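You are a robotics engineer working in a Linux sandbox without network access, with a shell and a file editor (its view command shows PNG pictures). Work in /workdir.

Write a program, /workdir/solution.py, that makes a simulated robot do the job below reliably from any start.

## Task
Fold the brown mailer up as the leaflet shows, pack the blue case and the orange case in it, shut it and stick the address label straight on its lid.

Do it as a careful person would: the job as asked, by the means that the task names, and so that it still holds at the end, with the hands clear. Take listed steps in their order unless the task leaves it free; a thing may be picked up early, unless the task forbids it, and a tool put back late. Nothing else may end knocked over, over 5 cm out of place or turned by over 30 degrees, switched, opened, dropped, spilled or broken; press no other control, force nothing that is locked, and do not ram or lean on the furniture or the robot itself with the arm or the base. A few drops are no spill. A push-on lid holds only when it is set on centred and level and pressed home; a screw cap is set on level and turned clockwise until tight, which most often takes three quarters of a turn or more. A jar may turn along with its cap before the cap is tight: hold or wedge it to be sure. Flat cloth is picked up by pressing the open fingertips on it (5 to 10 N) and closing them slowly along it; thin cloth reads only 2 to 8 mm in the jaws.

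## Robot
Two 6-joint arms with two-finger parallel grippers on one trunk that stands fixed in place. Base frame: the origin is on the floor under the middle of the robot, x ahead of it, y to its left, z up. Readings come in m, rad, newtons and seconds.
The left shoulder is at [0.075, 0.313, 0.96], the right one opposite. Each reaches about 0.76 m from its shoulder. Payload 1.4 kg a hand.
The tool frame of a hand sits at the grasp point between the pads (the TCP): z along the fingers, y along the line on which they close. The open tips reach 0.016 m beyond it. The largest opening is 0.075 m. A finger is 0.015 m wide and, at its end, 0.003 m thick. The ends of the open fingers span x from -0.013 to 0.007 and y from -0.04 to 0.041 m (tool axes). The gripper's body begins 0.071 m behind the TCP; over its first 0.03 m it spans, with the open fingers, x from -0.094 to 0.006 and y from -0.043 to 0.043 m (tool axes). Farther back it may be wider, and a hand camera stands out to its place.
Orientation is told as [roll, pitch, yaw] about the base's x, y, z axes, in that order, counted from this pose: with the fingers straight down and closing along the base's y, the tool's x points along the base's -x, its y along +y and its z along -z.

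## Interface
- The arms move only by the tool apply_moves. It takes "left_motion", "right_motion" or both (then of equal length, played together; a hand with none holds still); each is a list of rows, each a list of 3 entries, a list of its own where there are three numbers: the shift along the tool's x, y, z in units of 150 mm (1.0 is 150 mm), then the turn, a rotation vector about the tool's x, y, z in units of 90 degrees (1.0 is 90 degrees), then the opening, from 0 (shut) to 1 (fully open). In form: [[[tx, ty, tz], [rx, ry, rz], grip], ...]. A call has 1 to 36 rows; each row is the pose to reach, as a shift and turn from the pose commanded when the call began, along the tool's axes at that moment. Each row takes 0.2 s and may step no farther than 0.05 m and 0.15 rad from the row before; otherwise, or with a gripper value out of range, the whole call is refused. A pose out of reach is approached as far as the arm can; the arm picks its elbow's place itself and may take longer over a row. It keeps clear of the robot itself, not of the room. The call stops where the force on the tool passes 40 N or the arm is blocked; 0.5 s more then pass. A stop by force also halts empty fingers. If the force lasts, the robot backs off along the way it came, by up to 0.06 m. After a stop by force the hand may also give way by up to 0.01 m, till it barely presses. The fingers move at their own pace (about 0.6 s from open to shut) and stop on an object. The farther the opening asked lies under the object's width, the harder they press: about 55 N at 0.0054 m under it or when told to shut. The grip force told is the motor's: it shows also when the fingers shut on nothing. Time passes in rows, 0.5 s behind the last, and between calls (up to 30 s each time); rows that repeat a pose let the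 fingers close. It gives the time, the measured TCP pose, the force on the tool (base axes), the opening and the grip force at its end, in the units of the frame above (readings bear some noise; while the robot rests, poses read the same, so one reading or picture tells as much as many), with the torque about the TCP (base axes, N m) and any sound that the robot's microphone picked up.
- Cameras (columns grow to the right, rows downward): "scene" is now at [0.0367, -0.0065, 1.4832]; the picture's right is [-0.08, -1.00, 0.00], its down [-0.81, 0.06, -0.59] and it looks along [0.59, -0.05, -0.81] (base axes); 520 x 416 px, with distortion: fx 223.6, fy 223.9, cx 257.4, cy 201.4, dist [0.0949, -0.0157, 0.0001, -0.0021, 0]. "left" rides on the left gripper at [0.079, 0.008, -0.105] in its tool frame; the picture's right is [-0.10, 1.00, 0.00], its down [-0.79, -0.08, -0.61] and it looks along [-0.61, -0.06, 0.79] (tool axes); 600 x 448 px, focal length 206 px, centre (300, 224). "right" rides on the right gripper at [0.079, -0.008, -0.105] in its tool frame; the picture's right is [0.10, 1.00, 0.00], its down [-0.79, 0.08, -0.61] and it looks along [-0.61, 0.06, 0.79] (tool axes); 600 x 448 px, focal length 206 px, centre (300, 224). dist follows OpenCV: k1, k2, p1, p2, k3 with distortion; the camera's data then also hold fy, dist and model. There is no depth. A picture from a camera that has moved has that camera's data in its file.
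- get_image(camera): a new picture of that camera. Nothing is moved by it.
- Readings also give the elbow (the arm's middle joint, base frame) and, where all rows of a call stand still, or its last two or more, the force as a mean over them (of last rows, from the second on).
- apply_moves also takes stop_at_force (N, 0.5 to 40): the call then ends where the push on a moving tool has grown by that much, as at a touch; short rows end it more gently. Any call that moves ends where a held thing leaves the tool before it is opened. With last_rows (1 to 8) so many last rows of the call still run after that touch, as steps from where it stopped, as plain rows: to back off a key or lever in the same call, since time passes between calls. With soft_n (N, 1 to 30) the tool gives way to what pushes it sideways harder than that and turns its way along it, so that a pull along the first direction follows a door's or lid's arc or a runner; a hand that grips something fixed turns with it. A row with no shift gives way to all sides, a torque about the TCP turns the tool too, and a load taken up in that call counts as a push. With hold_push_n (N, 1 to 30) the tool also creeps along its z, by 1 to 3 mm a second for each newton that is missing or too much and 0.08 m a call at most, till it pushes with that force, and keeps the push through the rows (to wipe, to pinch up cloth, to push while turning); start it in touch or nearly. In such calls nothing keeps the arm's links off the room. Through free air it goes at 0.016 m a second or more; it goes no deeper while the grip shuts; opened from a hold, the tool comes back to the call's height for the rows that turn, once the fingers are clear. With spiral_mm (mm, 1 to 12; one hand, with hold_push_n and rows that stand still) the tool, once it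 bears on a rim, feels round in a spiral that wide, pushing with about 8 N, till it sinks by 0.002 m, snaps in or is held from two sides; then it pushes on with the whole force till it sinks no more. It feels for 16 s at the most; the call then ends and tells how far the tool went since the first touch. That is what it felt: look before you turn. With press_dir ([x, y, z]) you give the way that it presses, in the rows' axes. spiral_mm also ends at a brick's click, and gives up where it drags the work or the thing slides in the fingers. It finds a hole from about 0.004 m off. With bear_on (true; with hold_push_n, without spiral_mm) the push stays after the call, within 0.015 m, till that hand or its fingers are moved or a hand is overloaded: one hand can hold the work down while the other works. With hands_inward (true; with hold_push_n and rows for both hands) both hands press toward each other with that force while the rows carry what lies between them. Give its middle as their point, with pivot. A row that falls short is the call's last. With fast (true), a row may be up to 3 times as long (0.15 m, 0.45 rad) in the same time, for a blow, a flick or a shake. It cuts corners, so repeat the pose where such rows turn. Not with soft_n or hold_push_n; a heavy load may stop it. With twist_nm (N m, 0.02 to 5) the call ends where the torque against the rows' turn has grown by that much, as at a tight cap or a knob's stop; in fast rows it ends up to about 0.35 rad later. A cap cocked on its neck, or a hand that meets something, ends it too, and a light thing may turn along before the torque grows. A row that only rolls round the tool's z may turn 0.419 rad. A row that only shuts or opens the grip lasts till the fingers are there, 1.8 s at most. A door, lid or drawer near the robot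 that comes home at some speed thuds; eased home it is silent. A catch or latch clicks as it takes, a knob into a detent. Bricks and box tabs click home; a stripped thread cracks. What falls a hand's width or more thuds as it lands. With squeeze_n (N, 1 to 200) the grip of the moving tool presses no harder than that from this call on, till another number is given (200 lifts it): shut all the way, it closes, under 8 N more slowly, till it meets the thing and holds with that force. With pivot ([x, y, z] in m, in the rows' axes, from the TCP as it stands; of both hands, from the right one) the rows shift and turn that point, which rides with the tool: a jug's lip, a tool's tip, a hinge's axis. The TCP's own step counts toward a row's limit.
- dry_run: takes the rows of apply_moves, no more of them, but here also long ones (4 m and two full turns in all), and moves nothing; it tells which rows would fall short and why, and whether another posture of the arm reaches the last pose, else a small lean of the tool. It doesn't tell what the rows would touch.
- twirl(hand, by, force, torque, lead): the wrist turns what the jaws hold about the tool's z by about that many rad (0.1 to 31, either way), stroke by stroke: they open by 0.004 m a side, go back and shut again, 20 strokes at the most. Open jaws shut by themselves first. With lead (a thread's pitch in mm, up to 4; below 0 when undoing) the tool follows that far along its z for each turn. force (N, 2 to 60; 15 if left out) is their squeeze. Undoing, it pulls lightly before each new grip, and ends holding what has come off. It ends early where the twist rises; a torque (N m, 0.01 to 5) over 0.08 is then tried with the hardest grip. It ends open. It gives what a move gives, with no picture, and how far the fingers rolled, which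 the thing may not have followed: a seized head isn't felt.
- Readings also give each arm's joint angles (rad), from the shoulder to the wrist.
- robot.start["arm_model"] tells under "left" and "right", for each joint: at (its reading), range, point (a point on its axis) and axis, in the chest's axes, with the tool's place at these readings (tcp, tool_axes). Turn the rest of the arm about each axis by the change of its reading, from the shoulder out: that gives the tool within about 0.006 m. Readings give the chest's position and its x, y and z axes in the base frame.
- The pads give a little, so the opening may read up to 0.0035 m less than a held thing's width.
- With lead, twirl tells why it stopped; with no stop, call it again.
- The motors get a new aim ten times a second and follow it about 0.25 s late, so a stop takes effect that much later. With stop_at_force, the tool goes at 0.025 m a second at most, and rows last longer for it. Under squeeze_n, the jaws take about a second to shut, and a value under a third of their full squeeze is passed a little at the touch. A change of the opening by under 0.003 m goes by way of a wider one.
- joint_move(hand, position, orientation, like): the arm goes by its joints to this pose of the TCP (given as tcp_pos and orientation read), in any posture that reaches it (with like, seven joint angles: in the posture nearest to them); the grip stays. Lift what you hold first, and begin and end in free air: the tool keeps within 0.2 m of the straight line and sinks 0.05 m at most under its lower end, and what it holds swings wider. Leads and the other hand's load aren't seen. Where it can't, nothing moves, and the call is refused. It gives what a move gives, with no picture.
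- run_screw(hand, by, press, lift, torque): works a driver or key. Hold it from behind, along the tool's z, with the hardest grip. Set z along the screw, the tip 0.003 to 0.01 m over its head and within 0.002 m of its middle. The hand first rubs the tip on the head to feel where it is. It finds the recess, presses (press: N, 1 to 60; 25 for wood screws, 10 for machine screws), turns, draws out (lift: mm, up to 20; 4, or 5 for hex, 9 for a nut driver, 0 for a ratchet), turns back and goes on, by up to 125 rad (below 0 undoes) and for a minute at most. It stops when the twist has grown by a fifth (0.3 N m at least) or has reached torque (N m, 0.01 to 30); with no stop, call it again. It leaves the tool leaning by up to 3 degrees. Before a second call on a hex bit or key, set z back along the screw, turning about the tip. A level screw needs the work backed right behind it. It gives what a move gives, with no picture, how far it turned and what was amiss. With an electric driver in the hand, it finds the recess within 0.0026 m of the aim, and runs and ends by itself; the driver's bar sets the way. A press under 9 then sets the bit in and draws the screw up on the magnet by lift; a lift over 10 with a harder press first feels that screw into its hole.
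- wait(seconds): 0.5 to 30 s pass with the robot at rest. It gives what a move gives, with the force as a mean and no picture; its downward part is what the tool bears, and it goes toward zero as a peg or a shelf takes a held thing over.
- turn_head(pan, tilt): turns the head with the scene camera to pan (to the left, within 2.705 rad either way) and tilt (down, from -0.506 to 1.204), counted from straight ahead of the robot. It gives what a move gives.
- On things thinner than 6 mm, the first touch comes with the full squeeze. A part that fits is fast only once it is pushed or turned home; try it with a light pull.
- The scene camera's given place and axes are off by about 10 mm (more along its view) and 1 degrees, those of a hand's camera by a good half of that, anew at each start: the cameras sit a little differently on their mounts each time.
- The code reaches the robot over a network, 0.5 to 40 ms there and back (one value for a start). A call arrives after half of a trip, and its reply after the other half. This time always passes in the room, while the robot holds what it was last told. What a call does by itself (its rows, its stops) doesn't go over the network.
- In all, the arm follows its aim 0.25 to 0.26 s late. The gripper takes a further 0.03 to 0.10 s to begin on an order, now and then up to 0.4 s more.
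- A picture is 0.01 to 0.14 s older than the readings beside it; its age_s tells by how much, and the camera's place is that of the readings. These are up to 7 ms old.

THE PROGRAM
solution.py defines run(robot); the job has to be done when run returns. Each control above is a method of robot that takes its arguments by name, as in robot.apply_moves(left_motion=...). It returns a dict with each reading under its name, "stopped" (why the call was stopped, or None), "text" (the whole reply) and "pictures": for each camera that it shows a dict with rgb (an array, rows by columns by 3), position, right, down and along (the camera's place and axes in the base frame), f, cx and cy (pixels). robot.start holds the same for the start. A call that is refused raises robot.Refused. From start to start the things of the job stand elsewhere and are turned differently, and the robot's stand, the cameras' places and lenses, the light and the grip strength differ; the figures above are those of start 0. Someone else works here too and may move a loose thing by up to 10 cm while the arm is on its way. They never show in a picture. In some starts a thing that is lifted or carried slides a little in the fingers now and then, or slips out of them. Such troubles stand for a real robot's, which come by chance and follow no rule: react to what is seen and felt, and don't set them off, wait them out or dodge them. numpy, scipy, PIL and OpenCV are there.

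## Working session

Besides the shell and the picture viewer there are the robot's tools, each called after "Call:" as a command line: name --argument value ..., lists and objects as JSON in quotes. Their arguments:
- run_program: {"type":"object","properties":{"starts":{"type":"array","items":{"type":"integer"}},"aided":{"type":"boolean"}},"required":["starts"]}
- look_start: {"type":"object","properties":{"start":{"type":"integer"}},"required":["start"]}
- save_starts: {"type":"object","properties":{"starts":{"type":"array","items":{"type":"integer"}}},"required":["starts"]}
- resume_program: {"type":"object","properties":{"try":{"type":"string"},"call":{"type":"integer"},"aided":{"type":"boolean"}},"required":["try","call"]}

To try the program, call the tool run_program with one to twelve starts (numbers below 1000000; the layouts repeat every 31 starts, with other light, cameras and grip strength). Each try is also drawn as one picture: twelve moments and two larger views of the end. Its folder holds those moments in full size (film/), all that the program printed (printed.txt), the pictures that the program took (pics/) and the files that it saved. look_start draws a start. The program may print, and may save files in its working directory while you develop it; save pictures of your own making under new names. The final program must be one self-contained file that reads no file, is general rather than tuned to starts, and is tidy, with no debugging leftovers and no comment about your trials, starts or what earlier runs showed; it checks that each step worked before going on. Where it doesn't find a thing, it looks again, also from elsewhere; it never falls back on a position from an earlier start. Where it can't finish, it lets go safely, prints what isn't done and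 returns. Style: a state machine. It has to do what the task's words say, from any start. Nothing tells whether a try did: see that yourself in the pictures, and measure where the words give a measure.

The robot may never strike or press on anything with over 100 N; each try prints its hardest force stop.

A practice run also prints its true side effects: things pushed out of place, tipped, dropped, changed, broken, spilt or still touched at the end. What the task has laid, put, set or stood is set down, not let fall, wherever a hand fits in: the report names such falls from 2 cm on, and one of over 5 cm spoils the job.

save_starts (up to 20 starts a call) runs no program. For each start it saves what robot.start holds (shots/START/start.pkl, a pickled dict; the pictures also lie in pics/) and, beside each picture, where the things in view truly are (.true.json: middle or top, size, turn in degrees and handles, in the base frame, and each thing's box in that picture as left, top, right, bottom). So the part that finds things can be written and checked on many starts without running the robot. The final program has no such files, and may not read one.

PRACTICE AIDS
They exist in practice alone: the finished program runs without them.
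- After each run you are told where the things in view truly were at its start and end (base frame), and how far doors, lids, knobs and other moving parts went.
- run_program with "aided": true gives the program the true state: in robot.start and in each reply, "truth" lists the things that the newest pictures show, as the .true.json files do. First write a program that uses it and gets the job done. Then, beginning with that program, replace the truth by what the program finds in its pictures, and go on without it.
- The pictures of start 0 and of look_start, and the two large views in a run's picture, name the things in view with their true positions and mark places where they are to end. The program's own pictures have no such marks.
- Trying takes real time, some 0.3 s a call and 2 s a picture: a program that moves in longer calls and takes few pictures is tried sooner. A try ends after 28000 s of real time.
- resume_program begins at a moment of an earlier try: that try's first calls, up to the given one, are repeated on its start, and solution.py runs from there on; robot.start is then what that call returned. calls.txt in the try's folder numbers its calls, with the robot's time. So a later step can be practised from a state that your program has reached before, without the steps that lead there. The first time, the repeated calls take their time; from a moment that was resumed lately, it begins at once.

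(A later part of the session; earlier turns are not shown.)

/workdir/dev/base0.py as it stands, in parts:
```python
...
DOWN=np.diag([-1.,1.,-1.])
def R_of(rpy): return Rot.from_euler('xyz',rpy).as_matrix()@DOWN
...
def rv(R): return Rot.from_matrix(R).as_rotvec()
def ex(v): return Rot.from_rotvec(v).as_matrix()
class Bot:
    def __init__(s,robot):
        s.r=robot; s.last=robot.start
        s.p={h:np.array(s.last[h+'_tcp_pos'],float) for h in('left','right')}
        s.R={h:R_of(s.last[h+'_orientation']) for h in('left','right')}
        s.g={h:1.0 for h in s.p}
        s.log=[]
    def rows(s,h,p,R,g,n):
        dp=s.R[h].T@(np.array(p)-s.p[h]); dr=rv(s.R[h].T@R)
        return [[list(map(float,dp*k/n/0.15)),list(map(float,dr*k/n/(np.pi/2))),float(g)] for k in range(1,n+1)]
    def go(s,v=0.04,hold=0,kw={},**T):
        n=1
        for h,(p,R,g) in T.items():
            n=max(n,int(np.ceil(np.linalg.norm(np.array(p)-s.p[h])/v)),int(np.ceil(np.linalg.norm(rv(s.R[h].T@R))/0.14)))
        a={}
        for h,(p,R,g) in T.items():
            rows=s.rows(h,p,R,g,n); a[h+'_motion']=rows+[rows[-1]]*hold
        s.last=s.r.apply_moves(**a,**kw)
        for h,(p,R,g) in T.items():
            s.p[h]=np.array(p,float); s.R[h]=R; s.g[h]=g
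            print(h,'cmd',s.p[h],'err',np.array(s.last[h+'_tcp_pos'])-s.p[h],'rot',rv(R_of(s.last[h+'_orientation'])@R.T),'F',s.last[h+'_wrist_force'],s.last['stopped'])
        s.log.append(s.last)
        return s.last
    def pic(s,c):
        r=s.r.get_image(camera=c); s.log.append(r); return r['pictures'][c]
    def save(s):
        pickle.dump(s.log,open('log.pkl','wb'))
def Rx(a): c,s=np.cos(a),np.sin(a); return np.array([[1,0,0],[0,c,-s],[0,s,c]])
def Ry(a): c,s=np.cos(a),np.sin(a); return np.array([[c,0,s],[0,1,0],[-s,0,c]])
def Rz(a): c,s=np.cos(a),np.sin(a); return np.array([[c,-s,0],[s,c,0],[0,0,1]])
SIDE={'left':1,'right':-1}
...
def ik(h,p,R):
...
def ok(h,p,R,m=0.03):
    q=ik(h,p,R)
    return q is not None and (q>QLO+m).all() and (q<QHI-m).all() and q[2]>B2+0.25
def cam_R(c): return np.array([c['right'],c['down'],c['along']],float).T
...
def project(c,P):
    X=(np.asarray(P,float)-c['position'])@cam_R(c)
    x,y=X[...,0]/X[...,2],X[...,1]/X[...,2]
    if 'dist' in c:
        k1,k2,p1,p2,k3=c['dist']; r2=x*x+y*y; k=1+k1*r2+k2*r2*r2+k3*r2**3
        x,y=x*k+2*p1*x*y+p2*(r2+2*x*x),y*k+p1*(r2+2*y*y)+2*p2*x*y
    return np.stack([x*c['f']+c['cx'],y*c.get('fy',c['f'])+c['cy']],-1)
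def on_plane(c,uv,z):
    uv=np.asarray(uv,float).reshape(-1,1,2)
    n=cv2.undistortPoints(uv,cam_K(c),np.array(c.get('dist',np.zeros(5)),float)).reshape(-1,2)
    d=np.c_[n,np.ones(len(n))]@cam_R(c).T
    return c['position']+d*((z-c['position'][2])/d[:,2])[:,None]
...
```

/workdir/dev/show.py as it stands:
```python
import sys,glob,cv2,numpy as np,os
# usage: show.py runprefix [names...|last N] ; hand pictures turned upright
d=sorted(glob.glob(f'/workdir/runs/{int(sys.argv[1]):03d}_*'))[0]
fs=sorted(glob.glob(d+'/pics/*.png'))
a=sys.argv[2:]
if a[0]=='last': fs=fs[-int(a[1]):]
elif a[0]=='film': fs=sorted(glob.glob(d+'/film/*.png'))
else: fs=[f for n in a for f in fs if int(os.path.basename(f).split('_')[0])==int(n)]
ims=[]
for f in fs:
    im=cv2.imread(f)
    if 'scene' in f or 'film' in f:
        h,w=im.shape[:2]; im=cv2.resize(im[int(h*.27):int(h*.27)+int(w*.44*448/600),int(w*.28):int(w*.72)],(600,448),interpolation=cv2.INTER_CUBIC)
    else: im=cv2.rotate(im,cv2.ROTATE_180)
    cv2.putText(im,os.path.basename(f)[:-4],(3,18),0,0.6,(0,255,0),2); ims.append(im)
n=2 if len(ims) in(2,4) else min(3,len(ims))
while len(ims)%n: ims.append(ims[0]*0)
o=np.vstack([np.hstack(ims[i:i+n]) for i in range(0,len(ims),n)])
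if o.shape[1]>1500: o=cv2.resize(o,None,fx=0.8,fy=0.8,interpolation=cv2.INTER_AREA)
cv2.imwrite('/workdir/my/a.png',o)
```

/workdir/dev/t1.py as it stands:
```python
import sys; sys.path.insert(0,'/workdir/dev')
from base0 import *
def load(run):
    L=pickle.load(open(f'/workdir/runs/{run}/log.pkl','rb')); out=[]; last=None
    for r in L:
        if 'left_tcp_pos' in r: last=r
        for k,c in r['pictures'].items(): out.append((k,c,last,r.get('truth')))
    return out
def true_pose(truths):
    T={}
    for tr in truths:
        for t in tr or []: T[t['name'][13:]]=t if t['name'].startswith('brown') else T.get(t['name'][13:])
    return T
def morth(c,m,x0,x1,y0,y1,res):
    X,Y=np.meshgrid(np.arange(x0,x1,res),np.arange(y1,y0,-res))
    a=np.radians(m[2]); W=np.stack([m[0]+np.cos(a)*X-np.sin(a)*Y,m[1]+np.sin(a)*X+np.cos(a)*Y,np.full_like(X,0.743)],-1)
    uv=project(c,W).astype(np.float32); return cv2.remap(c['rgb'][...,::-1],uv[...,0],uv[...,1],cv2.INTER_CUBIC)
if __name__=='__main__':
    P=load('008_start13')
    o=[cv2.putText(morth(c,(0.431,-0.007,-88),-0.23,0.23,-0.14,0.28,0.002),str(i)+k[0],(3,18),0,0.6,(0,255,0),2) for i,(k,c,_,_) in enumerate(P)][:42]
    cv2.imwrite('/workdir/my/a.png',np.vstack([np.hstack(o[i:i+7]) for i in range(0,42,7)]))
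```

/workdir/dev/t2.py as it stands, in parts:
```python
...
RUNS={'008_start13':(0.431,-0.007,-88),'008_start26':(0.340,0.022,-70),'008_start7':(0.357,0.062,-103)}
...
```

View /workdir/my/a.png

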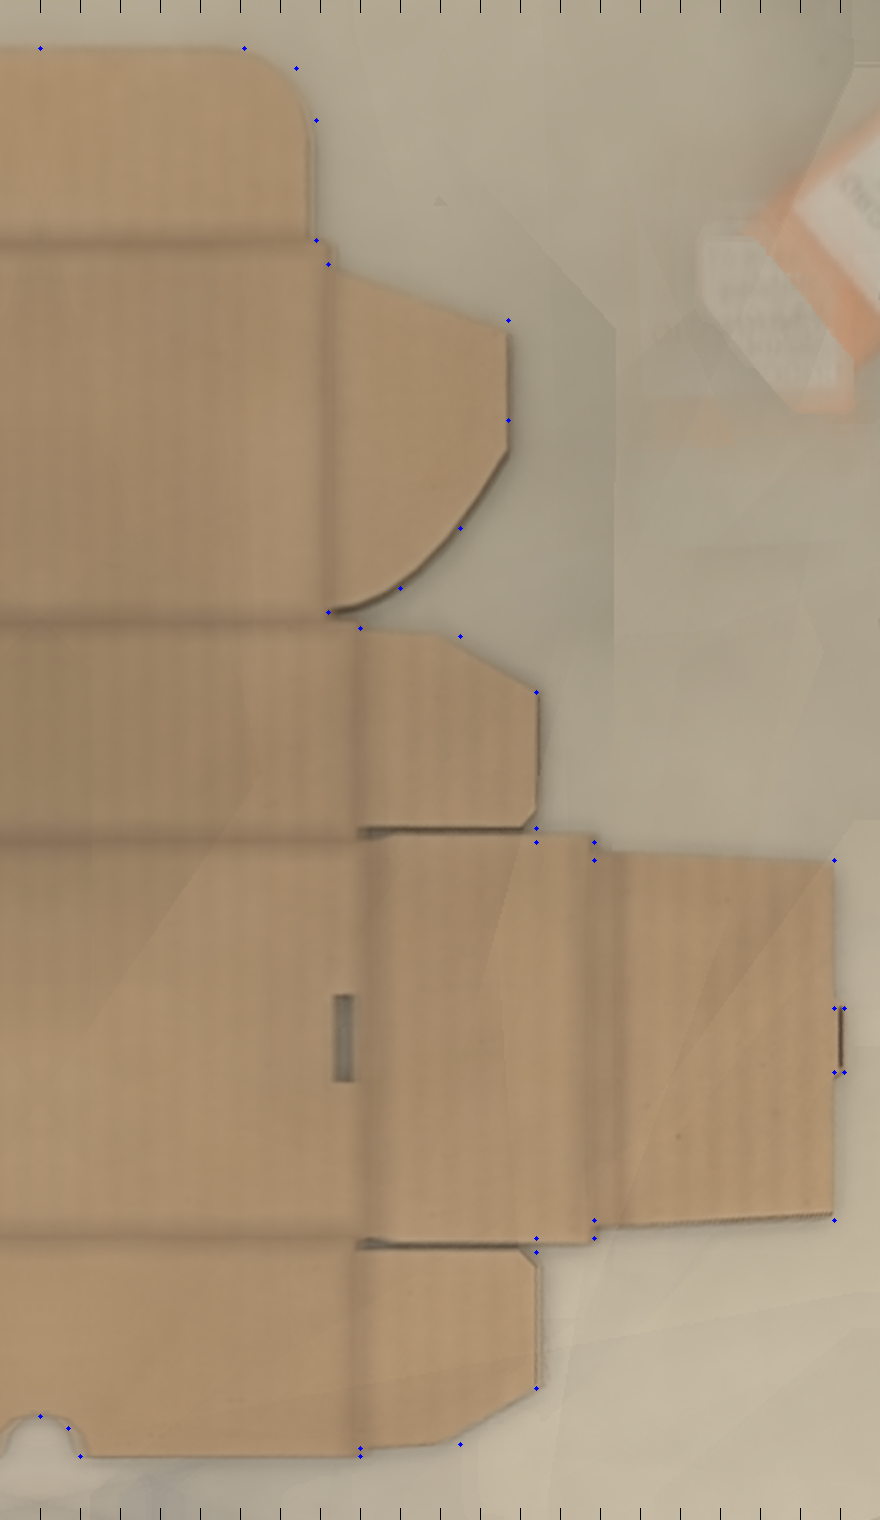

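```bash
cd /workdir/dev; python3 - <<'EOF'
s=open('t2.py').read()
import re
s=re.sub(r"half=\[.*\]\n","half=[(0,-93.5),(8,-97),(12,-104),(80,-104),(80,-102.5),(100,-101),(124.3,-87),(124.3,-57),(124.3,-51.2),(138.5,-51.2),(138.5,-47),(198.3,-44),(198.3,-9),(201,-9),(201,9),(198.3,9),(198.3,44),(138.5,47),(138.5,51.2),(124.3,51.2),(124.3,57),(124.3,87),(100,101),(80,102.5),(72,107),(80,108),(90,113.5),(105,128.5),(117,147),(117,176.5),(72,193),(67.3,200),(67.3,225),(64.5,237),(57,245),(45,248),(0,248)]\n",s,1)
open('t2.py','w').write(s)
EOF
python3 t2.py
cat > t3.py <<'EOF'
from t2 import *
from scipy.optimize import least_squares
def fk(h,q,flex=None):
    s=SIDE[h]; R=Rz(-s*q[0]); p=np.array([0.06,0.3*s,0.96])+R@[0.02,0,0]; ax=[(-s*np.array([0,0,1.]),np.array([0.06,0.3*s,0.96]))]
    ax.append((R[:,1],p)); R=R@Ry(q[1]); p=p+R@[0,0,0.264]
    ax.append((R[:,1],p)); R=R@Ry(q[2]-np.pi/2); p=p+R@[0.245,0,0.06]
    ax.append((R[:,1],p)); R=R@Ry(q[3]-np.pi/2); p=p+R@[0,0,-0.074]
    ax.append((s*R[:,0],p)); R=R@Rx(s*(q[4]-np.pi/2)); ax.append((s*R[:,2],p)); R=R@Rz(s*q[5])@DOWN
    return p+R@[0.044,0,0.1663],R,ax
def data(run,h):
    D=[]
    for k,c,c2,r,fr,n,md in pickle.load(open(f'/workdir/my/fit_{run}.pkl','rb')):
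        if k==h and fr>0.8 and n>130:
            p,R=np.array(r[h+'_tcp_pos']),R_of(r[h+'_orientation'])
            q=ik(h,p,R); Rc=R.T@cam_R(c); pc=R.T@(c['position']-p)
            Rt=cam_R(c2)@Rc.T; pt=c2['position']-Rt@pc
            D.append((q,p,R,pt,Rt,r))
    return D
if __name__=='__main__':
  for run in RUNS:
    for k,c,c2,r,fr,n,md in pickle.load(open(f'/workdir/my/fit_{run}.pkl','rb')):
        if k=='scene': print('scene',fr,n,project(c,[*RUNS[run][:2],0.743])-project(c2,[*RUNS[run][:2],0.743]))
    for h in SIDE:
        D=data(run,h)
        if run=='008_start13':
            for q,p,R,pt,Rt,r in D: print(q.round(2),((pt-p)*1000).round(1),np.degrees(rv(R.T@Rt)).round(1))
        def res(x):
            o=[]
            for q,p,R,pt,Rt,r in D:
                pp,RR,_=fk(h,q+x[:6]); pp=pp+RR@x[6:9]; RR=RR@ex(x[9:12])
                o+=[(pp-pt)*1000,np.degrees(rv(RR@Rt.T))*2]
            return np.r_[np.concatenate(o),x[:6]/0.1,x[6:9]/0.01,x[9:12]/0.02]
        x=least_squares(res,np.zeros(12)).x; r=res(x)[:-12].reshape(-1,6)
        print(run,h,len(D),np.degrees(x[:6]).round(1),(x[6:9]*1000).round(1),np.degrees(x[9:]).round(1),'rms',r[:,:3].std(0).round(1),(r[:,3:].std(0)/2).round(2))
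EOF
python3 t3.py
```

```text
008_start13 []
008_start26 []
008_start7 []
scene 1.0 423 [1.1356 5.9404]
scene 0.9797101449275363 338 [1.1198 5.8965]
scene 1.0 354 [1.165  5.9346]
[0.57 0.7  1.45 0.81 1.7  0.47] [ -3.  -13.2   2.9] [ 3.  -3.  -2.3]
[0.67 0.61 1.41 0.93 1.63 0.51] [ -3.4 -15.5   2.7] [ 2.9 -2.9 -2. ]
[0.68 0.85 1.01 1.28 1.52 0.33] [ -3.6 -14.9  -1.3] [ 2.4 -3.5 -1.8]
[0.65 0.7  1.24 0.78 1.63 0.29] [ -6.4 -13.1   5.5] [ 2.6 -3.6 -1.5]
[0.48 0.6  1.72 0.13 1.21 0.1 ] [-9.  -6.5 12.8] [ 1.5 -3.8  0.6]
[ 0.62  0.77  1.32  0.63  1.43 -0.5 ] [-8.6 -8.6  5.3] [-1.3 -4.  -1. ]
[ 0.33  0.72  1.42  0.83  1.02 -0.75] [-17.1  -2.6  -3.7] [-1.3 -2.5 -0.1]
[ 0.39  0.48  1.6   0.83  1.04 -0.37] [-5.3 -8.8  6.9] [-0.8 -4.1  0.6]
[0.42 0.84 1.03 1.08 1.4  0.6 ] [-0.  -9.7  5.7] [ 3.1 -2.7 -1. ]
[0.23 0.74 1.56 0.42 1.02 0.52] [-3.9 -4.  13.6] [ 2.4 -2.9  0.8]
[0.19 0.94 1.2  0.9  0.92 1.08] [-0.5 -1.7  7.7] [ 3.9 -1.1  1.3]
[0.48 0.68 1.5  0.79 1.49 1.15] [ 1.5 -9.6  6.4] [ 4.4 -0.8 -1.4]
[0.48 0.43 1.86 0.56 1.44 1.12] [ 0.6 -8.6  9.9] [ 4.5 -0.8 -1.1]
[0.69 0.46 1.88 0.36 1.77 1.46] [-2.  -9.5 11.3] [ 4.1  0.6 -2.3]
[0.67 0.47 1.64 0.4  1.73 1.04] [ -5.5 -11.8  11.3] [ 4.  -1.4 -1.7]
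[0.69 0.46 1.86 0.36 1.77 1.46] [-1.9 -8.5 11.3] [ 4.2  0.7 -2.3]
[0.48 0.43 1.88 0.56 1.44 1.12] [ 0.3 -9.1  9.5] [ 4.5 -0.8 -1. ]
[0.48 0.66 1.5  0.8  1.49 1.15] [  1.  -10.2   6.6] [ 4.4 -0.9 -1.3]
[0.19 0.93 1.21 0.89 0.92 1.09] [-0.2 -1.   7.8] [ 3.9 -1.1  1.3]
008_start13 left 19 [ 0.3 -2.4  5.1 -6.4 -0.8  1.8] [ 1.1 -7.  -6. ] [ 0.4 -0.3 -0. ] rms [3.1 2.2 2.4] [0.3  0.44 0.26]
[0.34 0.87 0.9  1.35 1.45 0.55] [-2.8 -4.6 13.6] [ 1.3 -0.9 -2.2]
[0.58 0.26 1.88 0.49 1.67 0.78] [-10.3  -4.9  10.5] [ 0.6 -1.  -2.3]
[0.69 0.86 1.13 0.75 1.73 0.58] [-7.5 -8.  10.5] [ 0.3 -1.  -2.1]
[ 0.61  1.05  0.65  1.22  1.17 -0.08] [  2.  -10.3   7.2] [ 0.8 -0.1 -2.7]
[ 0.58  0.62  1.32  0.89  1.2  -0.59] [ 3.9 -7.5  9.8] [ 0.7  0.5 -2.6]
[ 0.45  0.58  1.58  0.61  1.18 -0.75] [ 3.2 -6.3 10.5] [ 0.7  0.8 -2.5]
[ 0.46  0.88  0.83  1.24  1.27 -0.76] [ 5.4 -6.  11.2] [ 0.8  0.8 -2.3]
[ 0.56  0.74  1.24  0.92  1.63 -0.76] [ 1.5 -0.7 14.7] [ 0.9  0.7 -2.3]
[ 0.63  0.47  1.87  0.36  1.58 -0.7 ] [ 0.4 -4.4 14.9] [ 0.9  0.5 -2.3]
[ 0.82  0.54  1.65  0.48  1.89 -0.55] [-3.5 -2.7 15.9] [ 0.8  0.1 -2.3]
[ 0.57  0.81  0.94  1.05  1.58 -0.27] [-1.8 -4.6 12.7] [ 0.8 -0.1 -2.5]
[ 0.44  0.55  1.48  0.61  1.26 -0.14] [-1.9 -8.2  8.6] [ 0.8  0.1 -2.6]
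[ 0.39  0.81  1.11  1.13  0.93 -0.68] [ 5.6 -8.   5.6] [ 0.8  0.9 -2.6]
[ 0.39  0.64  1.43  1.04  1.22 -0.16] [  3.5 -10.9   9.5] [ 1.1 -0.1 -2.5]
[0.38 0.44 1.79 0.74 1.12 0.15] [  0.2 -11.5   7.9] [ 1.  -0.3 -2.6]
[0.38 0.91 0.87 1.33 1.36 1.37] [-7.1 -1.4 11.4] [ 0.1 -1.7 -2.3]
[0.38 0.44 1.8  0.73 1.11 0.16] [  0.8 -12.7   7.6] [ 1.  -0.4 -2.3]
[ 0.39  0.62  1.44  1.03  1.22 -0.16] [  3.3 -11.2   9.4] [ 1.  -0.2 -2.3]
[ 0.39  0.81  1.11  1.14  0.93 -0.69] [ 5.7 -7.9  6. ] [ 0.9  0.9 -2.5]
[ 0.44  0.55  1.49  0.61  1.25 -0.14] [ -1.  -10.5   8.7] [ 0.9 -0.  -2.4]
008_start13 right 20 [ 0.8  0.2 -0.2 -0.1  1.3 -1.7] [  2.   -5.5 -14.4] [-0.1 -0.3 -0. ] rms [0.6 1.2 0.6] [0.2  0.11 0.17]
scene 0.8937823834196891 345 [ 0.422  -2.5472]
scene 0.8703170028818443 302 [ 0.4098 -2.5199]
scene 0.8888888888888888 312 [ 0.3788 -2.5349]
008_start26 left 20 [ 0.2 -0.3  1.  -1.4  0.2 -0.3] [-2.2 -2.6 -0.9] [-0.5 -0.9  0. ] rms [0.8 1.  0.9] [0.26 0.12 0.19]
008_start26 right 20 [ 1.3 -0.7  1.2 -2.5  1.8  2.5] [-0.9  2.3  6.7] [ 0.2 -1.   0.1] rms [1.2 1.3 1.4] [0.35 0.34 0.27]
scene 0.9830097087378641 405 [-0.5522  0.7276]
scene 0.980440097799511 401 [-0.5369  0.7395]
scene 0.9714285714285714 340 [-0.524   0.7436]
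008_start7 left 20 [ 0.1 -0.6  1.5 -1.8 -0.2  1.8] [-4.4 -4.3  6.5] [-0.1 -1.1 -0. ] rms [0.8 1.4 1.1] [0.24 0.27 0.26]
008_start7 right 20 [ 1.1 -0.1  0.7 -2.4  1.   1.1] [-10.4   4.4  16.2] [ 0.7 -0.6  0. ] rms [0.9 1.7 1.1] [0.38 0.23 0.25]<stdin>:3: DeprecationWarning: 'count' is passed as positional argument
```

```bash
cd /workdir/dev; cat > t4.py <<'EOF'
from t3 import *
def grav(h,q):
    p,R,ax=fk(h,q); pts=[(ax[1][1]+ax[2][1])/2,(ax[2][1]+ax[3][1])/2,ax[3][1],ax[4][1],ax[4][1]+R@[0,0,0.07]]; ms=[1.4,1.0,0.45,0.4,0.8]; first=[1,2,3,4,5]
    return np.array([sum(ax[j][0]@np.cross(pt-ax[j][1],[0,0,-9.81*m]) for pt,m,f in zip(pts,ms,first) if f>=j) for j in range(6)])
G={'off':(6,0.1),'tp':(3,0.01),'tr':(3,0.02),'bp':(3,0.02),'br':(3,0.05),'gain':(6,0.05),'flex':(6,0.01),'dir':(6,0.01),'len':(3,0.01),'sin':(6,0.05),'cos':(6,0.05)}
def model(h,q,g,dq,x):
    pp,RR,ax=fk(h,q+x['off']+x['gain']*(q-[.5,.7,1.4,.8,1.4,0])+x['flex']*g+x['dir']*dq+x['sin']*np.sin(2*q)+x['cos']*np.cos(2*q))
    for j in range(3):
        d=ax[j+2][1]-ax[j+1][1]; pp=pp+d/np.linalg.norm(d)*x['len'][j]
    pp=pp+RR@x['tp']; RR=RR@ex(x['tr']); Q=ex(x['br']); o=np.array([0.4,0,0.74])
    return Q@(pp-o)+o+x['bp'],Q@RR
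DD={(run,h):data(run,h) for run in RUNS for h in SIDE}
def fitm(groups,show=False):
    out=[]
    for (run,h),D in DD.items():
        qs=[d[0] for d in D]; dq=[np.zeros(6)]+[np.sign(b-a) for a,b in zip(qs,qs[1:])]; gs=[grav(h,q) for q in qs]
        sig=np.concatenate([np.full(G[g][0],G[g][1]) for g in groups])
        def un(v):
            x={g:np.zeros(G[g][0]) for g in G}; i=0
            for g in groups: x[g]=v[i:i+G[g][0]]; i+=G[g][0]
            return x
        def res(v):
            x=un(v); o=[]
            for (q,p,R,pt,Rt,r),g,d in zip(D,gs,dq):
                pp,RR=model(h,q,g,d,x); o+=[(pp-pt)*1000,np.degrees(rv(RR@Rt.T))*3]
            return np.r_[np.concatenate(o),v/sig*0.5]
        v=least_squares(res,np.zeros(len(sig)),method='lm',max_nfev=6*len(sig)).x; r=res(v)[:-len(v)].reshape(-1,6)
        out.append((np.sqrt((r[:,:3]**2).mean()),np.sqrt((r[:,3:]**2).mean())/3))
        if show: print(run,h,{g:(a*(1000 if g in('tp','bp','len') else 57.3)).round(1).tolist() for g,a in un(v).items() if g in groups})
    print(groups,np.array(out).T.round(2).tolist())
if __name__=='__main__':
    b=['off','tp','tr']
    for e in ([],['bp'],['bp','br'],['gain'],['flex'],['dir'],['len']): fitm(b+e)
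    fitm(b+['bp'],True)
EOF
time python3 t4.py
```

```text
['off', 'tp', 'tr'] [[2.67, 0.87, 0.97, 1.42, 1.16, 1.4], [0.32, 0.16, 0.19, 0.3, 0.25, 0.26]]
['off', 'tp', 'tr', 'bp'] [[1.8, 0.86, 0.89, 1.09, 1.07, 1.16], [0.26, 0.16, 0.18, 0.2, 0.22, 0.17]]
['off', 'tp', 'tr', 'bp', 'br'] [[1.81, 0.81, 0.74, 1.05, 1.03, 1.06], [0.24, 0.15, 0.15, 0.18, 0.22, 0.15]]
['off', 'tp', 'tr', 'gain'] [[2.16, 0.83, 0.8, 0.98, 0.89, 1.09], [0.35, 0.16, 0.18, 0.28, 0.24, 0.25]]
['off', 'tp', 'tr', 'flex'] [[2.28, 0.84, 0.74, 1.11, 0.94, 1.21], [0.39, 0.15, 0.18, 0.27, 0.24, 0.25]]
['off', 'tp', 'tr', 'dir'] [[2.46, 0.74, 0.9, 1.22, 1.02, 1.11], [0.36, 0.15, 0.17, 0.3, 0.25, 0.27]]
['off', 'tp', 'tr', 'len'] [[2.02, 0.85, 0.79, 1.14, 0.93, 1.12], [0.33, 0.16, 0.18, 0.24, 0.24, 0.21]]
008_start13 left {'off': [-0.9, 0.0, 1.7, -5.8, -1.0, 0.8], 'tp': [0.3, -7.2, -0.0], 'tr': [0.3, 0.2, 0.0], 'bp': [-17.9, -0.7, 7.6]}
008_start13 right {'off': [0.8, 0.4, -0.2, -0.3, 1.4, -1.6], 'tp': [2.1, -5.5, -14.0], 'tr': [-0.1, -0.2, -0.0], 'bp': [-0.8, -0.6, 1.4]}
008_start26 left {'off': [0.0, 0.1, 0.3, -1.3, 0.3, -0.4], 'tp': [-2.1, -2.7, -0.4], 'tr': [-0.5, -0.6, 0.0], 'bp': [-3.4, 0.7, 0.2]}
008_start26 right {'off': [0.2, 0.3, 0.2, -2.9, 1.8, 1.6], 'tp': [0.1, 3.0, 8.0], 'tr': [0.0, -0.6, 0.0], 'bp': [-10.3, 2.9, 3.9]}
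008_start7 left {'off': [-0.4, -0.0, 0.9, -1.9, -0.1, 1.3], 'tp': [-4.2, -4.6, 7.6], 'tr': [-0.0, -0.9, -0.0], 'bp': [-4.8, -1.6, 1.8]}
008_start7 right {'off': [0.1, 0.4, -0.5, -2.3, 1.0, 0.4], 'tp': [-10.2, 5.0, 17.1], 'tr': [0.4, -0.1, -0.0], 'bp': [-9.3, 1.9, -1.1]}
['off', 'tp', 'tr', 'bp'] [[1.8, 0.86, 0.89, 1.09, 1.07, 1.16], [0.26, 0.16, 0.18, 0.2, 0.22, 0.17]]
real	0m11.165s
user	0m11.255s
sys	0m0.100s
```

```bash
cd /workdir/dev; cat > t5.py <<'EOF'
from t1 import *
ims=[]
for s in (13,26,7,0,3,17):
    d=pickle.load(open(f'/workdir/shots/{s}/start.pkl','rb'))
    row=[]
    for h in ('left','right'):
        c=d['pictures'][h]; R=R_of(d[h+'_orientation']); p=np.array(d[h+'_tcp_pos'])
        if s==13: print(h,R.T@(c['position']-p),R.T@cam_R(c),d[h+'_finger_gap'])
        im=cv2.resize(c['rgb'][170:260,210:390,::-1],None,fx=4,fy=4,interpolation=cv2.INTER_CUBIC)
        for y in (-0.039,0.039):
            u=project(c,p+R@[0,y,0.016]); cv2.circle(im,(int((u[0]-210+.5)*4),int((u[1]-170+.5)*4)),3,(0,0,255),-1)
        row.append(im)
    ims.append(np.hstack(row))
cv2.imwrite('/workdir/my/a.png',cv2.resize(np.vstack(ims),None,fx=.7,fy=.7,interpolation=cv2.INTER_AREA))
EOF
python3 t5.py
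```

```text
left [ 0.0799  0.0077 -0.1059] [[-0.0987 -0.7863 -0.6101]
 [ 0.9951 -0.0781 -0.0604]
 [-0.0002 -0.613   0.7901]] 0.075
right [ 0.0781 -0.007  -0.1043] [[ 0.0975 -0.7871 -0.6091]
 [ 0.9953  0.0776  0.0591]
 [ 0.0008 -0.612   0.7908]] 0.0747
```

View /workdir/my/a.png

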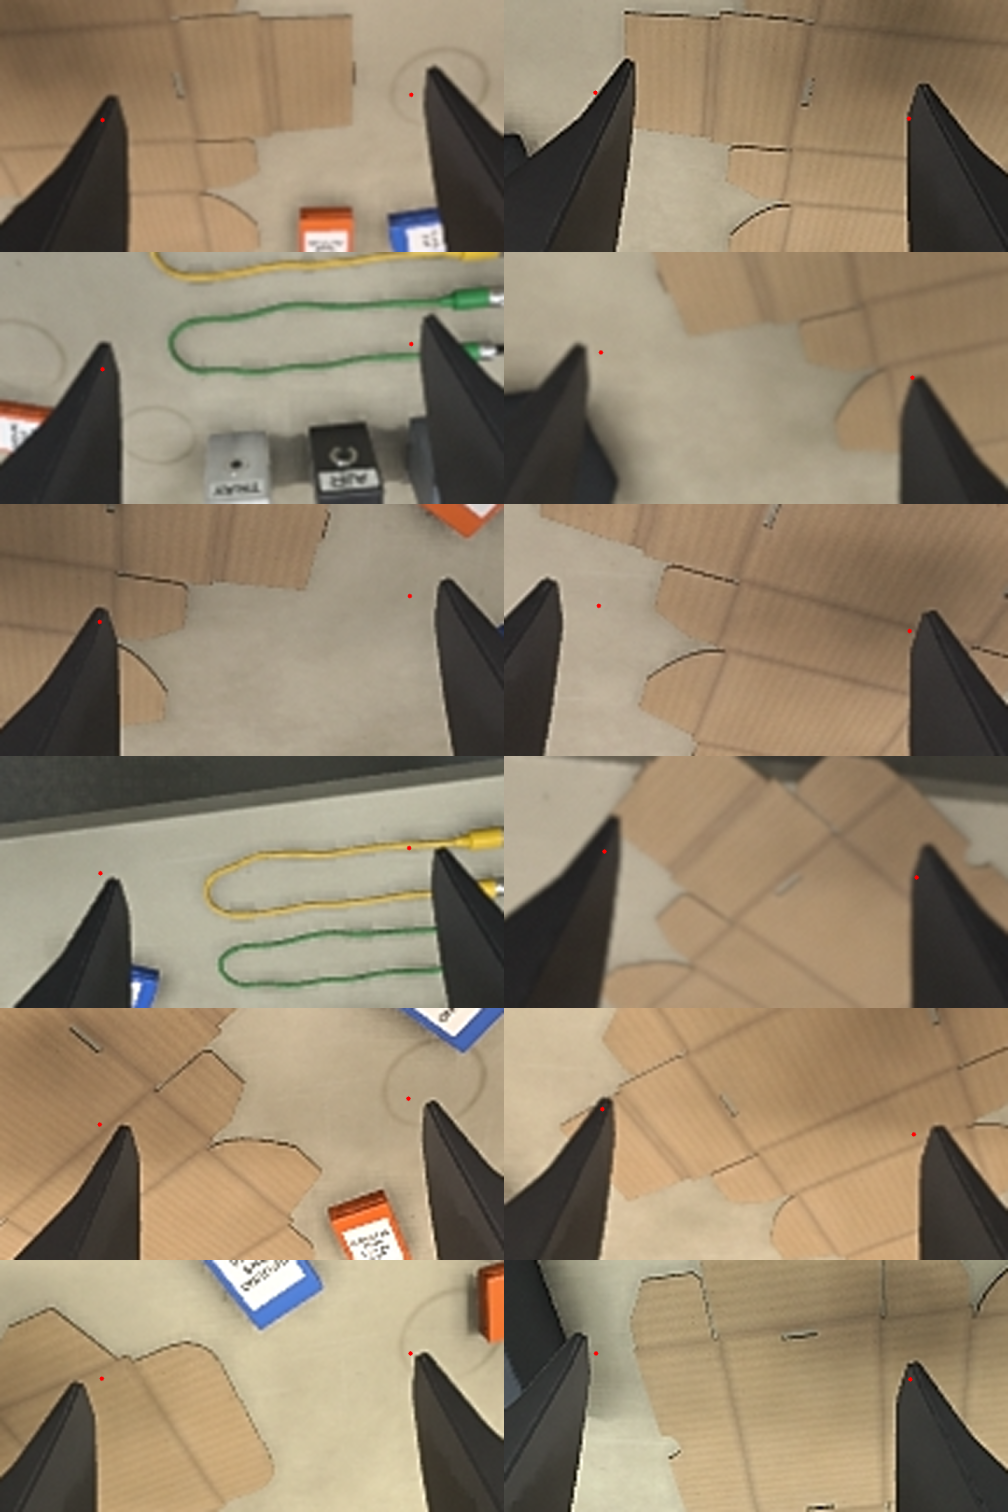

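```bash
cd /workdir/dev; cat > t6.py <<'EOF'
from t3 import *
def find_tips(rgb):
    g=rgb.astype(np.float32).mean(2)
    top=150; roi=g[top:275,190:410]
    dark=np.percentile(roi,5); bright=np.percentile(roi[:60],60)
    mask=(roi<dark+0.42*(bright-dark)).astype(np.uint8)
    mask=cv2.morphologyEx(mask,cv2.MORPH_OPEN,np.ones((3,3),np.uint8))
    n,lab=cv2.connectedComponents(mask); tips=[]
    for lo,hi in ((20,105),(115,200)):
        ids=lab[-1,lo:hi]; ids=ids[ids>0]
        if not len(ids): return None
        ys,xs=np.nonzero(lab==np.bincount(ids).argmax()); y0=ys.min(); x0=int(round(xs[ys<=y0+1].mean()))+190; y0+=top
        if y0<top+8: return None
        patch=g[y0-6:y0+7,x0-11:x0+12]
        bg=np.r_[patch[:3].ravel(),patch[:9,:3].ravel(),patch[:9,-3:].ravel()]
        fg=np.median(g[y0+8:y0+14,x0-1:x0+2])
        if bg.std()>0.06*(np.median(bg)-fg): return None
        a=np.clip((np.median(bg)-patch)/(np.median(bg)-fg),-0.2,1)[:,4:-4]; w=a.sum(1)
        k=np.argmax(w>2.0); v=k-1+(2.0-w[k-1])/(w[k]-w[k-1])
        a2=np.clip(a-0.15,0,1); cx=(a2*np.arange(-7,8)).sum(1)/(a2.sum(1)+1e-9)
        tips.append([x0+np.interp(v+2,np.arange(13),cx),y0-6+v])
    return np.array(tips)
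if __name__=='__main__':
    for run in RUNS:
        for h in SIDE:
            T=[find_tips(c['rgb']) for k,c,r,_ in load(run) if k==h and r[h+'_finger_gap']>0.07]
            print(run,h,[t.ravel().round(1).tolist() for t in T if t is not None])
    for h in SIDE:
        A=[];B=[]
        for s in range(31):
            d=pickle.load(open(f'/workdir/shots/{s}/start.pkl','rb')); c=d['pictures'][h]; R=R_of(d[h+'_orientation']); p=np.array(d[h+'_tcp_pos'])
            B.append(np.r_[R.T@(c['position']-p),Rot.from_matrix(R.T@cam_R(c)).as_rotvec()])
            t=find_tips(c['rgb'])
            if t is None: continue
            c2=dict(c,position=R.T@(c['position']-p),right=R.T@c['right'],down=R.T@c['down'],along=R.T@c['along'])
            A.append(on_plane(c2,t,0.016)[:,:2].ravel())
        print(h,len(A),np.mean(A,0),np.std(A,0),np.mean(B,0),np.std(B,0))
EOF
python3 t6.py
```

```text
008_start13 left []
008_start13 right []
008_start26 left [[246.6, 201.4, 363.6, 192.0], [246.6, 201.6, 363.4, 192.0], [246.5, 201.8, 363.4, 191.4]]
008_start26 right [[236.3, 202.2, 357.7, 214.1]]
008_start7 left [[245.3, 206.8, 369.7, 196.5]]
008_start7 right [[225.1, 196.3, 361.9, 207.7]]
left 3 [ 0.0025 -0.0392  0.0023  0.0385] [0.0023 0.0019 0.0026 0.0029] [ 0.0792  0.0077 -0.1062 -0.4967 -0.5471  1.6018] [0.0003 0.0003 0.0003 0.0013 0.0013 0.0011]
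right 5 [ 0.0045 -0.042   0.0044  0.0393] [0.0053 0.0029 0.0055 0.0047] [ 0.0791 -0.0077 -0.1041 -0.5336 -0.4835  1.4158] [0.0009 0.001  0.0002 0.0011 0.0013 0.001 ]
```

```bash
cd /workdir/dev; python3 - <<'EOF'
s=open('t6.py').read()
s=s.replace("bg=np.r_[patch[:3].ravel(),patch[:9,:3].ravel(),patch[:9,-3:].ravel()]","bg=np.r_[patch[1:4,5:-5].ravel(),patch[3:8,3:6].ravel(),patch[3:8,-6:-3].ravel()]").replace("bg.std()>0.06*","bg.std()>0.1*").replace("y0=ys.min(); x0","y0=ys.min(); x0").replace("fg=np.median(g[y0+8:y0+14,x0-1:x0+2])","fg=np.percentile(g[y0+6:y0+12,x0-5:x0+6],25)")
s=s.replace("roi=g[top:275,190:410]","roi=g[top:250,190:410]").replace("((20,105),(115,200))","((15,80),(145,205))")
open('t6.py','w').write(s)
EOF
python3 t6.py
```

```text
008_start13 left [[249.2, 203.7, 364.8, 193.4], [249.2, 203.7, 364.9, 193.5], [249.4, 203.9, 364.8, 193.4], [249.2, 203.8, 364.9, 193.3]]
008_start13 right [[253.5, 191.1, 359.6, 199.6], [253.7, 191.1, 359.4, 199.4]]
008_start26 left [[246.5, 201.6, 363.5, 192.0], [246.6, 201.5, 363.6, 192.1], [246.5, 201.8, 363.7, 192.0], [246.6, 201.7, 363.5, 192.2], [246.5, 201.9, 363.5, 191.9]]
008_start26 right [[236.0, 202.3, 357.8, 214.0], [236.3, 202.3, 357.7, 214.2], [236.0, 202.4, 357.7, 214.1]]
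008_start7 left [[245.3, 206.8, 369.5, 196.4], [245.2, 206.8, 369.7, 196.5]]
008_start7 right [[225.1, 196.4, 362.0, 207.7], [225.1, 196.5, 362.0, 207.8], [225.0, 196.5, 362.0, 207.7]]
left 18 [ 0.0029 -0.0409  0.0028  0.0415] [0.0046 0.0043 0.0046 0.0035] [ 0.0792  0.0077 -0.1062 -0.4967 -0.5471  1.6018] [0.0003 0.0003 0.0003 0.0013 0.0013 0.0011]
right 16 [ 0.0064 -0.0418  0.0065  0.0387] [0.006  0.0053 0.0059 0.0039] [ 0.0791 -0.0077 -0.1041 -0.5336 -0.4835  1.4158] [0.0009 0.001  0.0002 0.0011 0.0013 0.001 ]
```

```bash
cd /workdir; python3 - <<'EOF'
s=open('dev/base0.py').read()
s=s.replace("print(h,'cmd'","log(h,'cmd'").replace("class Bot:","LOG=open('log.txt','a') if __name__!='base0' else None\ndef log(*a): print(*a,file=LOG,flush=True)\nclass Bot:")
s=s.replace("        s.log.append(s.last)\n","        for l in s.last['text'].split('\\n'):\n            if 'reach' in l or 'sound' in l or 'heard' in l: log(l)\n        s.log.append(s.last)\n")
open('dev/base0.py','w').write(s)
EOF
cat dev/base0.py > solution.py; cat >> solution.py <<'EOF'
def run(robot):
    b=Bot(robot)
    b.go(left=([0.3,0.42,1.0],R_of([0,0,0]),1),right=([0.3,-0.42,1.0],R_of([0,0,0]),1))
    b.pic('scene')
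    z=np.array([0,-1,-0.0]); x=np.array([-1,0,0.]); RL=np.array([x,np.cross(z,x),z]).T
    RL=Rz(0.3)@RL
    pr=np.array([0.33,-0.06,0.9])
    cam=pr+[0,0,0.03]-RL[:,2]*0.2+RL[:,0]*0.02
    pl=cam-RL@[0.079,0.008,-0.105]
    log(ok('left',pl,RL),ik('left',pl,RL))
    b.go(left=(pl-RL[:,2]*0.03,RL,0))
    b.go(right=(pr,R_of([0,0,0.3]),1))
    b.go(left=(pl,RL,0)); b.pic('left')
    b.go(right=(pr,R_of([0,0,0.3]),0),hold=4); b.pic('left')
    b.go(right=(pr,R_of([0,0,0.3-0.7]),1),hold=1); b.pic('left')
    b.go(right=(pr,R_of([0,0,0.3-1.57]),1),hold=1); b.pic('left'); b.pic('scene')
    b.go(right=(pr,R_of([0,0,0.3-1.57]),0),hold=4); b.pic('left')
    r=robot.dry_run(left_motion=[[[0,0,0.05*k/0.15],[0,0,0],0] for k in range(1,4)]); log(r['text'])
    b.save()
EOF
```

```text
(no output)
```

Call:
run_program --starts '[26]'

```text
start 26: the program ran to its end; ended at 16 s after 16 calls; force stops 0; side effects: none; picture: runs/009_start26/film.png
truly, at the start (base frame, m): brown mailer middle [0.34, 0.022, 0.741], turned -70.0 degrees; blue case middle [0.593, 0.284, 0.748], turned 173.0 degrees; brown mailer inside top [0.343, 0.023, 0.743], turned -70.0 degrees; orange case middle [0.457, 0.29, 0.748], turned 161.0 degrees; address label middle [0.514, -0.293, 0.815], turned -75.0 degrees; brown mailer right front ear middle [0.303, -0.099, 0.741], turned to -0.0 degrees (shut 90.0, open 0.0); brown mailer right outer wall middle [0.378, -0.083, 0.741], turned to -0.0 degrees (shut 90.0, open 0.0); brown mailer right wall top middle [0.388, -0.112, 0.741], turned to -0.0 degrees (shut 90.0, open 0.0); brown mailer right inner wall middle [0.399, -0.14, 0.741], turned to -0.0 degrees (shut 90.0, open 0.0); brown mailer front wall middle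 [0.268, -0.005, 0.741], turned to 0.0 degrees (shut 90.0, open 0.0); yellow lead middle [0.313, 0.512, 0.743]; brown mailer right back ear middle [0.445, -0.048, 0.741], turned to 0.0 degrees (shut 90.0, open 0.0); yellow plug middle [0.29, 0.638, 0.747], turned 5.0 degrees; green lead middle [0.397, 0.512, 0.743]; brown mailer back wall middle [0.412, 0.048, 0.741], turned to -0.0 degrees (shut 90.0, open 0.0); yellow plug middle [0.336, 0.638, 0.747], turned 1.0 degrees
truly, at the end (base frame, m): brown mailer middle [0.34, 0.022, 0.741], turned -70.0 degrees; blue case middle [0.593, 0.284, 0.748], turned 173.0 degrees; brown mailer inside top [0.343, 0.023, 0.743], turned -70.0 degrees; address label middle [0.514, -0.293, 0.815], turned -75.0 degrees; brown mailer right front ear middle [0.303, -0.099, 0.741], turned to -0.0 degrees (shut 90.0, open 0.0); brown mailer right outer wall middle [0.378, -0.083, 0.741], turned to -0.0 degrees (shut 90.0, open 0.0); brown mailer right wall top middle [0.388, -0.112, 0.741], turned to -0.0 degrees (shut 90.0, open 0.0); brown mailer front wall middle [0.268, -0.005, 0.741], turned to 0.0 degrees (shut 90.0, open 0.0); brown mailer right inner wall middle [0.399, -0.14, 0.741], turned to -0.0 degrees (shut 90.0, open 0.0); brown mailer right back ear middle [0.445, -0.048, 0.741], turned to 0.0 degrees (shut 90.0, open 0.0); brown mailer back wall middle [0.412, 0.048, 0.741], turned to -0.0 degrees (shut 90.0, open 0.0); brown mailer left outer wall middle [0.302, 0.126, 0.741], turned to -0.0 degrees (shut 90.0, open 0.0); brown mailer left back ear middle [0.376, 0.143, 0.741], turned to 0.0 degrees (shut 90.0, open 0.0); brown mailer left wall top middle [0.291, 0.155, 0.741], turned to -0.0 degrees (shut 90.0,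 open 0.0); brown mailer left front ear middle [0.234, 0.091, 0.741], turned to -0.0 degrees (shut 90.0, open 0.0); brown mailer lid middle [0.483, 0.074, 0.741], turned to -0.0 degrees (shut 90.0, open 0.0)
truly, parts that move: brown mailer right front ear turns from 90 (shut) to 0 (open) degrees: -0 at the start, -0 to -0 on the way, -0 at the end; brown mailer right outer wall turns from 90 (shut) to 0 (open) degrees: -0 at the start, -0 to -0 on the way, -0 at the end; brown mailer right wall top turns from 90 (shut) to 0 (open) degrees: -0 at the start, -0 to -0 on the way, -0 at the end; brown mailer right inner wall turns from 90 (shut) to 0 (open) degrees: -0 at the start, -0 to -0 on the way, -0 at the end; brown mailer front wall turns from 90 (shut) to 0 (open) degrees: 0 at the start, 0 to 0 on the way, 0 at the end; brown mailer right back ear turns from 90 (shut) to 0 (open) degrees: 0 at the start, 0 to 0 on the way, 0 at the end; brown mailer back wall turns from 90 (shut) to 0 (open) degrees: -0 at the start, -0 to -0 on the way, -0 at the end; brown mailer left inner wall turns from 90 (shut) to 0 (open) degrees: -0 at the start, -0 to -0 on the way, -0 at the end
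```

```bash
cd /workdir; cat runs/009*/log.txt; python3 dev/show.py 9 last 6
```

```text
left cmd [0.3  0.42 1.  ] err [-0.0012  0.0012 -0.0006] rot [0.004 0.    0.001] F [0.0, -1.1, 0.3] None
right cmd [ 0.3  -0.42  1.  ] err [-0.0002  0.0025 -0.0012] rot [-0.002  0.002 -0.002] F [-0.7, 1.2, -1.2] None
False [ 0.2679  0.5733  2.5488 -1.5514  0.5679  1.5708]
left cmd [0.3494 0.0769 0.938 ] err [0.0029 0.001  0.0051] rot [ 0.0131 -0.0127 -0.0009] F [-0.5, 0.2, 1.1] None
right cmd [ 0.33 -0.06  0.9 ] err [-0.0012 -0.0016 -0.0004] rot [ 0.0015 -0.0016  0.002 ] F [-1.5, -2.0, -1.3] None
left cmd [0.3583 0.0482 0.938 ] err [-0.0009  0.002   0.0008] rot [ 0.0074 -0.0009 -0.003 ] F [-0.6, 0.9, 0.5] None
right cmd [ 0.33 -0.06  0.9 ] err [ 0.0003  0.0007 -0.0005] rot [ 0.0006 -0.0019 -0.    ] F [-0.3, -0.5, -0.1] None
right cmd [ 0.33 -0.06  0.9 ] err [-0.0012 -0.0003 -0.0015] rot [-0.0038  0.0038  0.009 ] F [-0.8, -1.2, -0.4] None
right cmd [ 0.33 -0.06  0.9 ] err [ 0.0006  0.0002 -0.0017] rot [-0.0031  0.0032  0.006 ] F [0.3, -0.3, 0.0] None
right cmd [ 0.33 -0.06  0.9 ] err [ 0.0001  0.0003 -0.0013] rot [-0.004   0.0061  0.001 ] F [-0.5, -0.4, 0.4] None
every row is in reach
```

View /workdir/my/a.png

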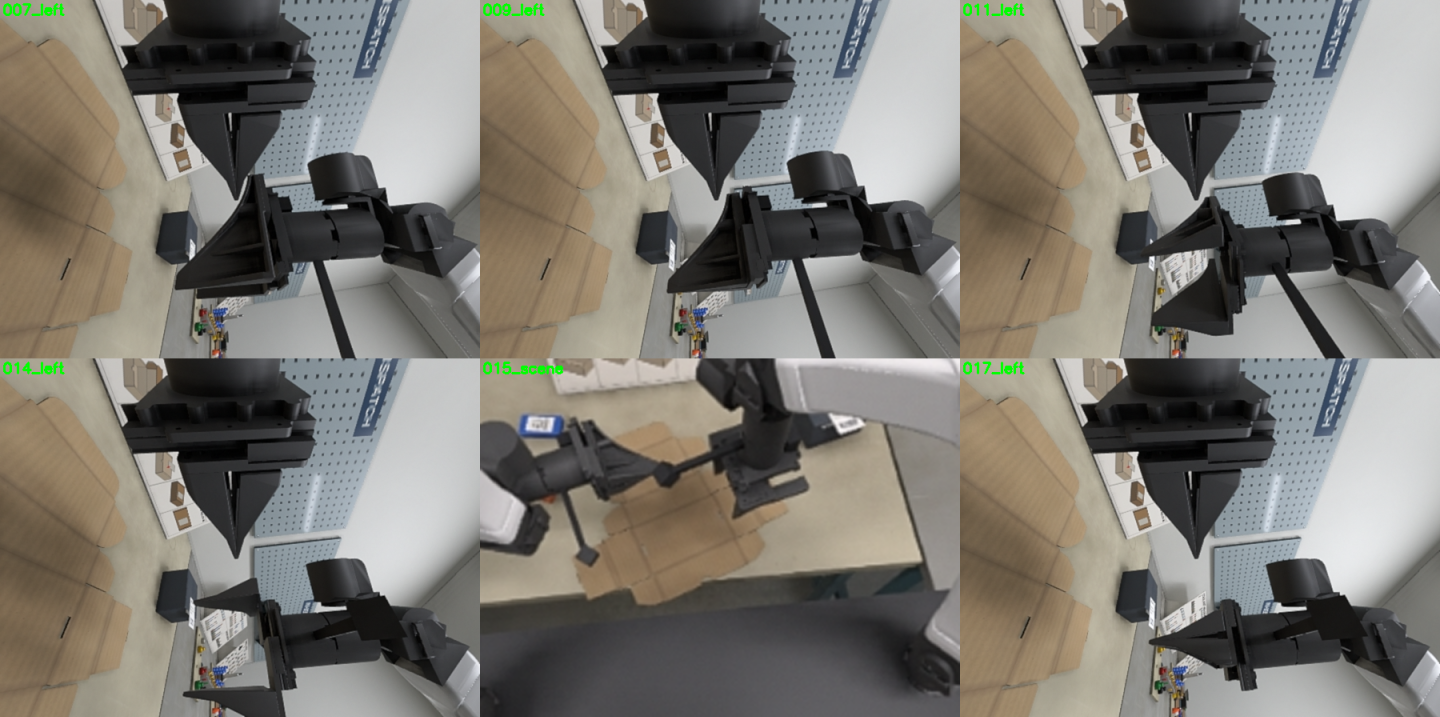

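```bash
cd /workdir/dev; cat > t7.py <<'EOF'
from t1 import *
P=load('009_start26'); o=[]
def view(i,axis,off):
    k,c,r,_=P[i]; R=R_of(r['right_orientation']); p=np.array(r['right_tcp_pos']); res=0.0004
    A,Z=np.meshgrid(np.arange(-0.13,0.1,res) if axis==0 else np.arange(-0.08,0.08,res),np.arange(-0.25,0.04,res))
    X=np.stack([A,A*0+off,Z] if axis==0 else [A*0+off,A,Z],-1)@R.T+p
    uv=project(c,X).astype(np.float32); im=cv2.remap(c['rgb'][...,::-1],uv[...,0],uv[...,1],cv2.INTER_CUBIC)
    im=(255*(im/255.)**0.55).astype(np.uint8)
    for j in range(0,im.shape[0],25): im[j,::3]=(0,160,0)
    for j in range(0,im.shape[1],25): im[::3,j]=(0,160,0)
    a0=int((0.13 if axis==0 else 0.08)/res); im[:,a0]=(0,0,255); im[625]=(0,0,255)
    return im
cv2.imwrite('/workdir/my/a.png',np.hstack([view(2,0,0.0),view(4,1,0.003),view(6,1,0.003)]))
EOF
python3 t7.py
```

```text
(no output)
```

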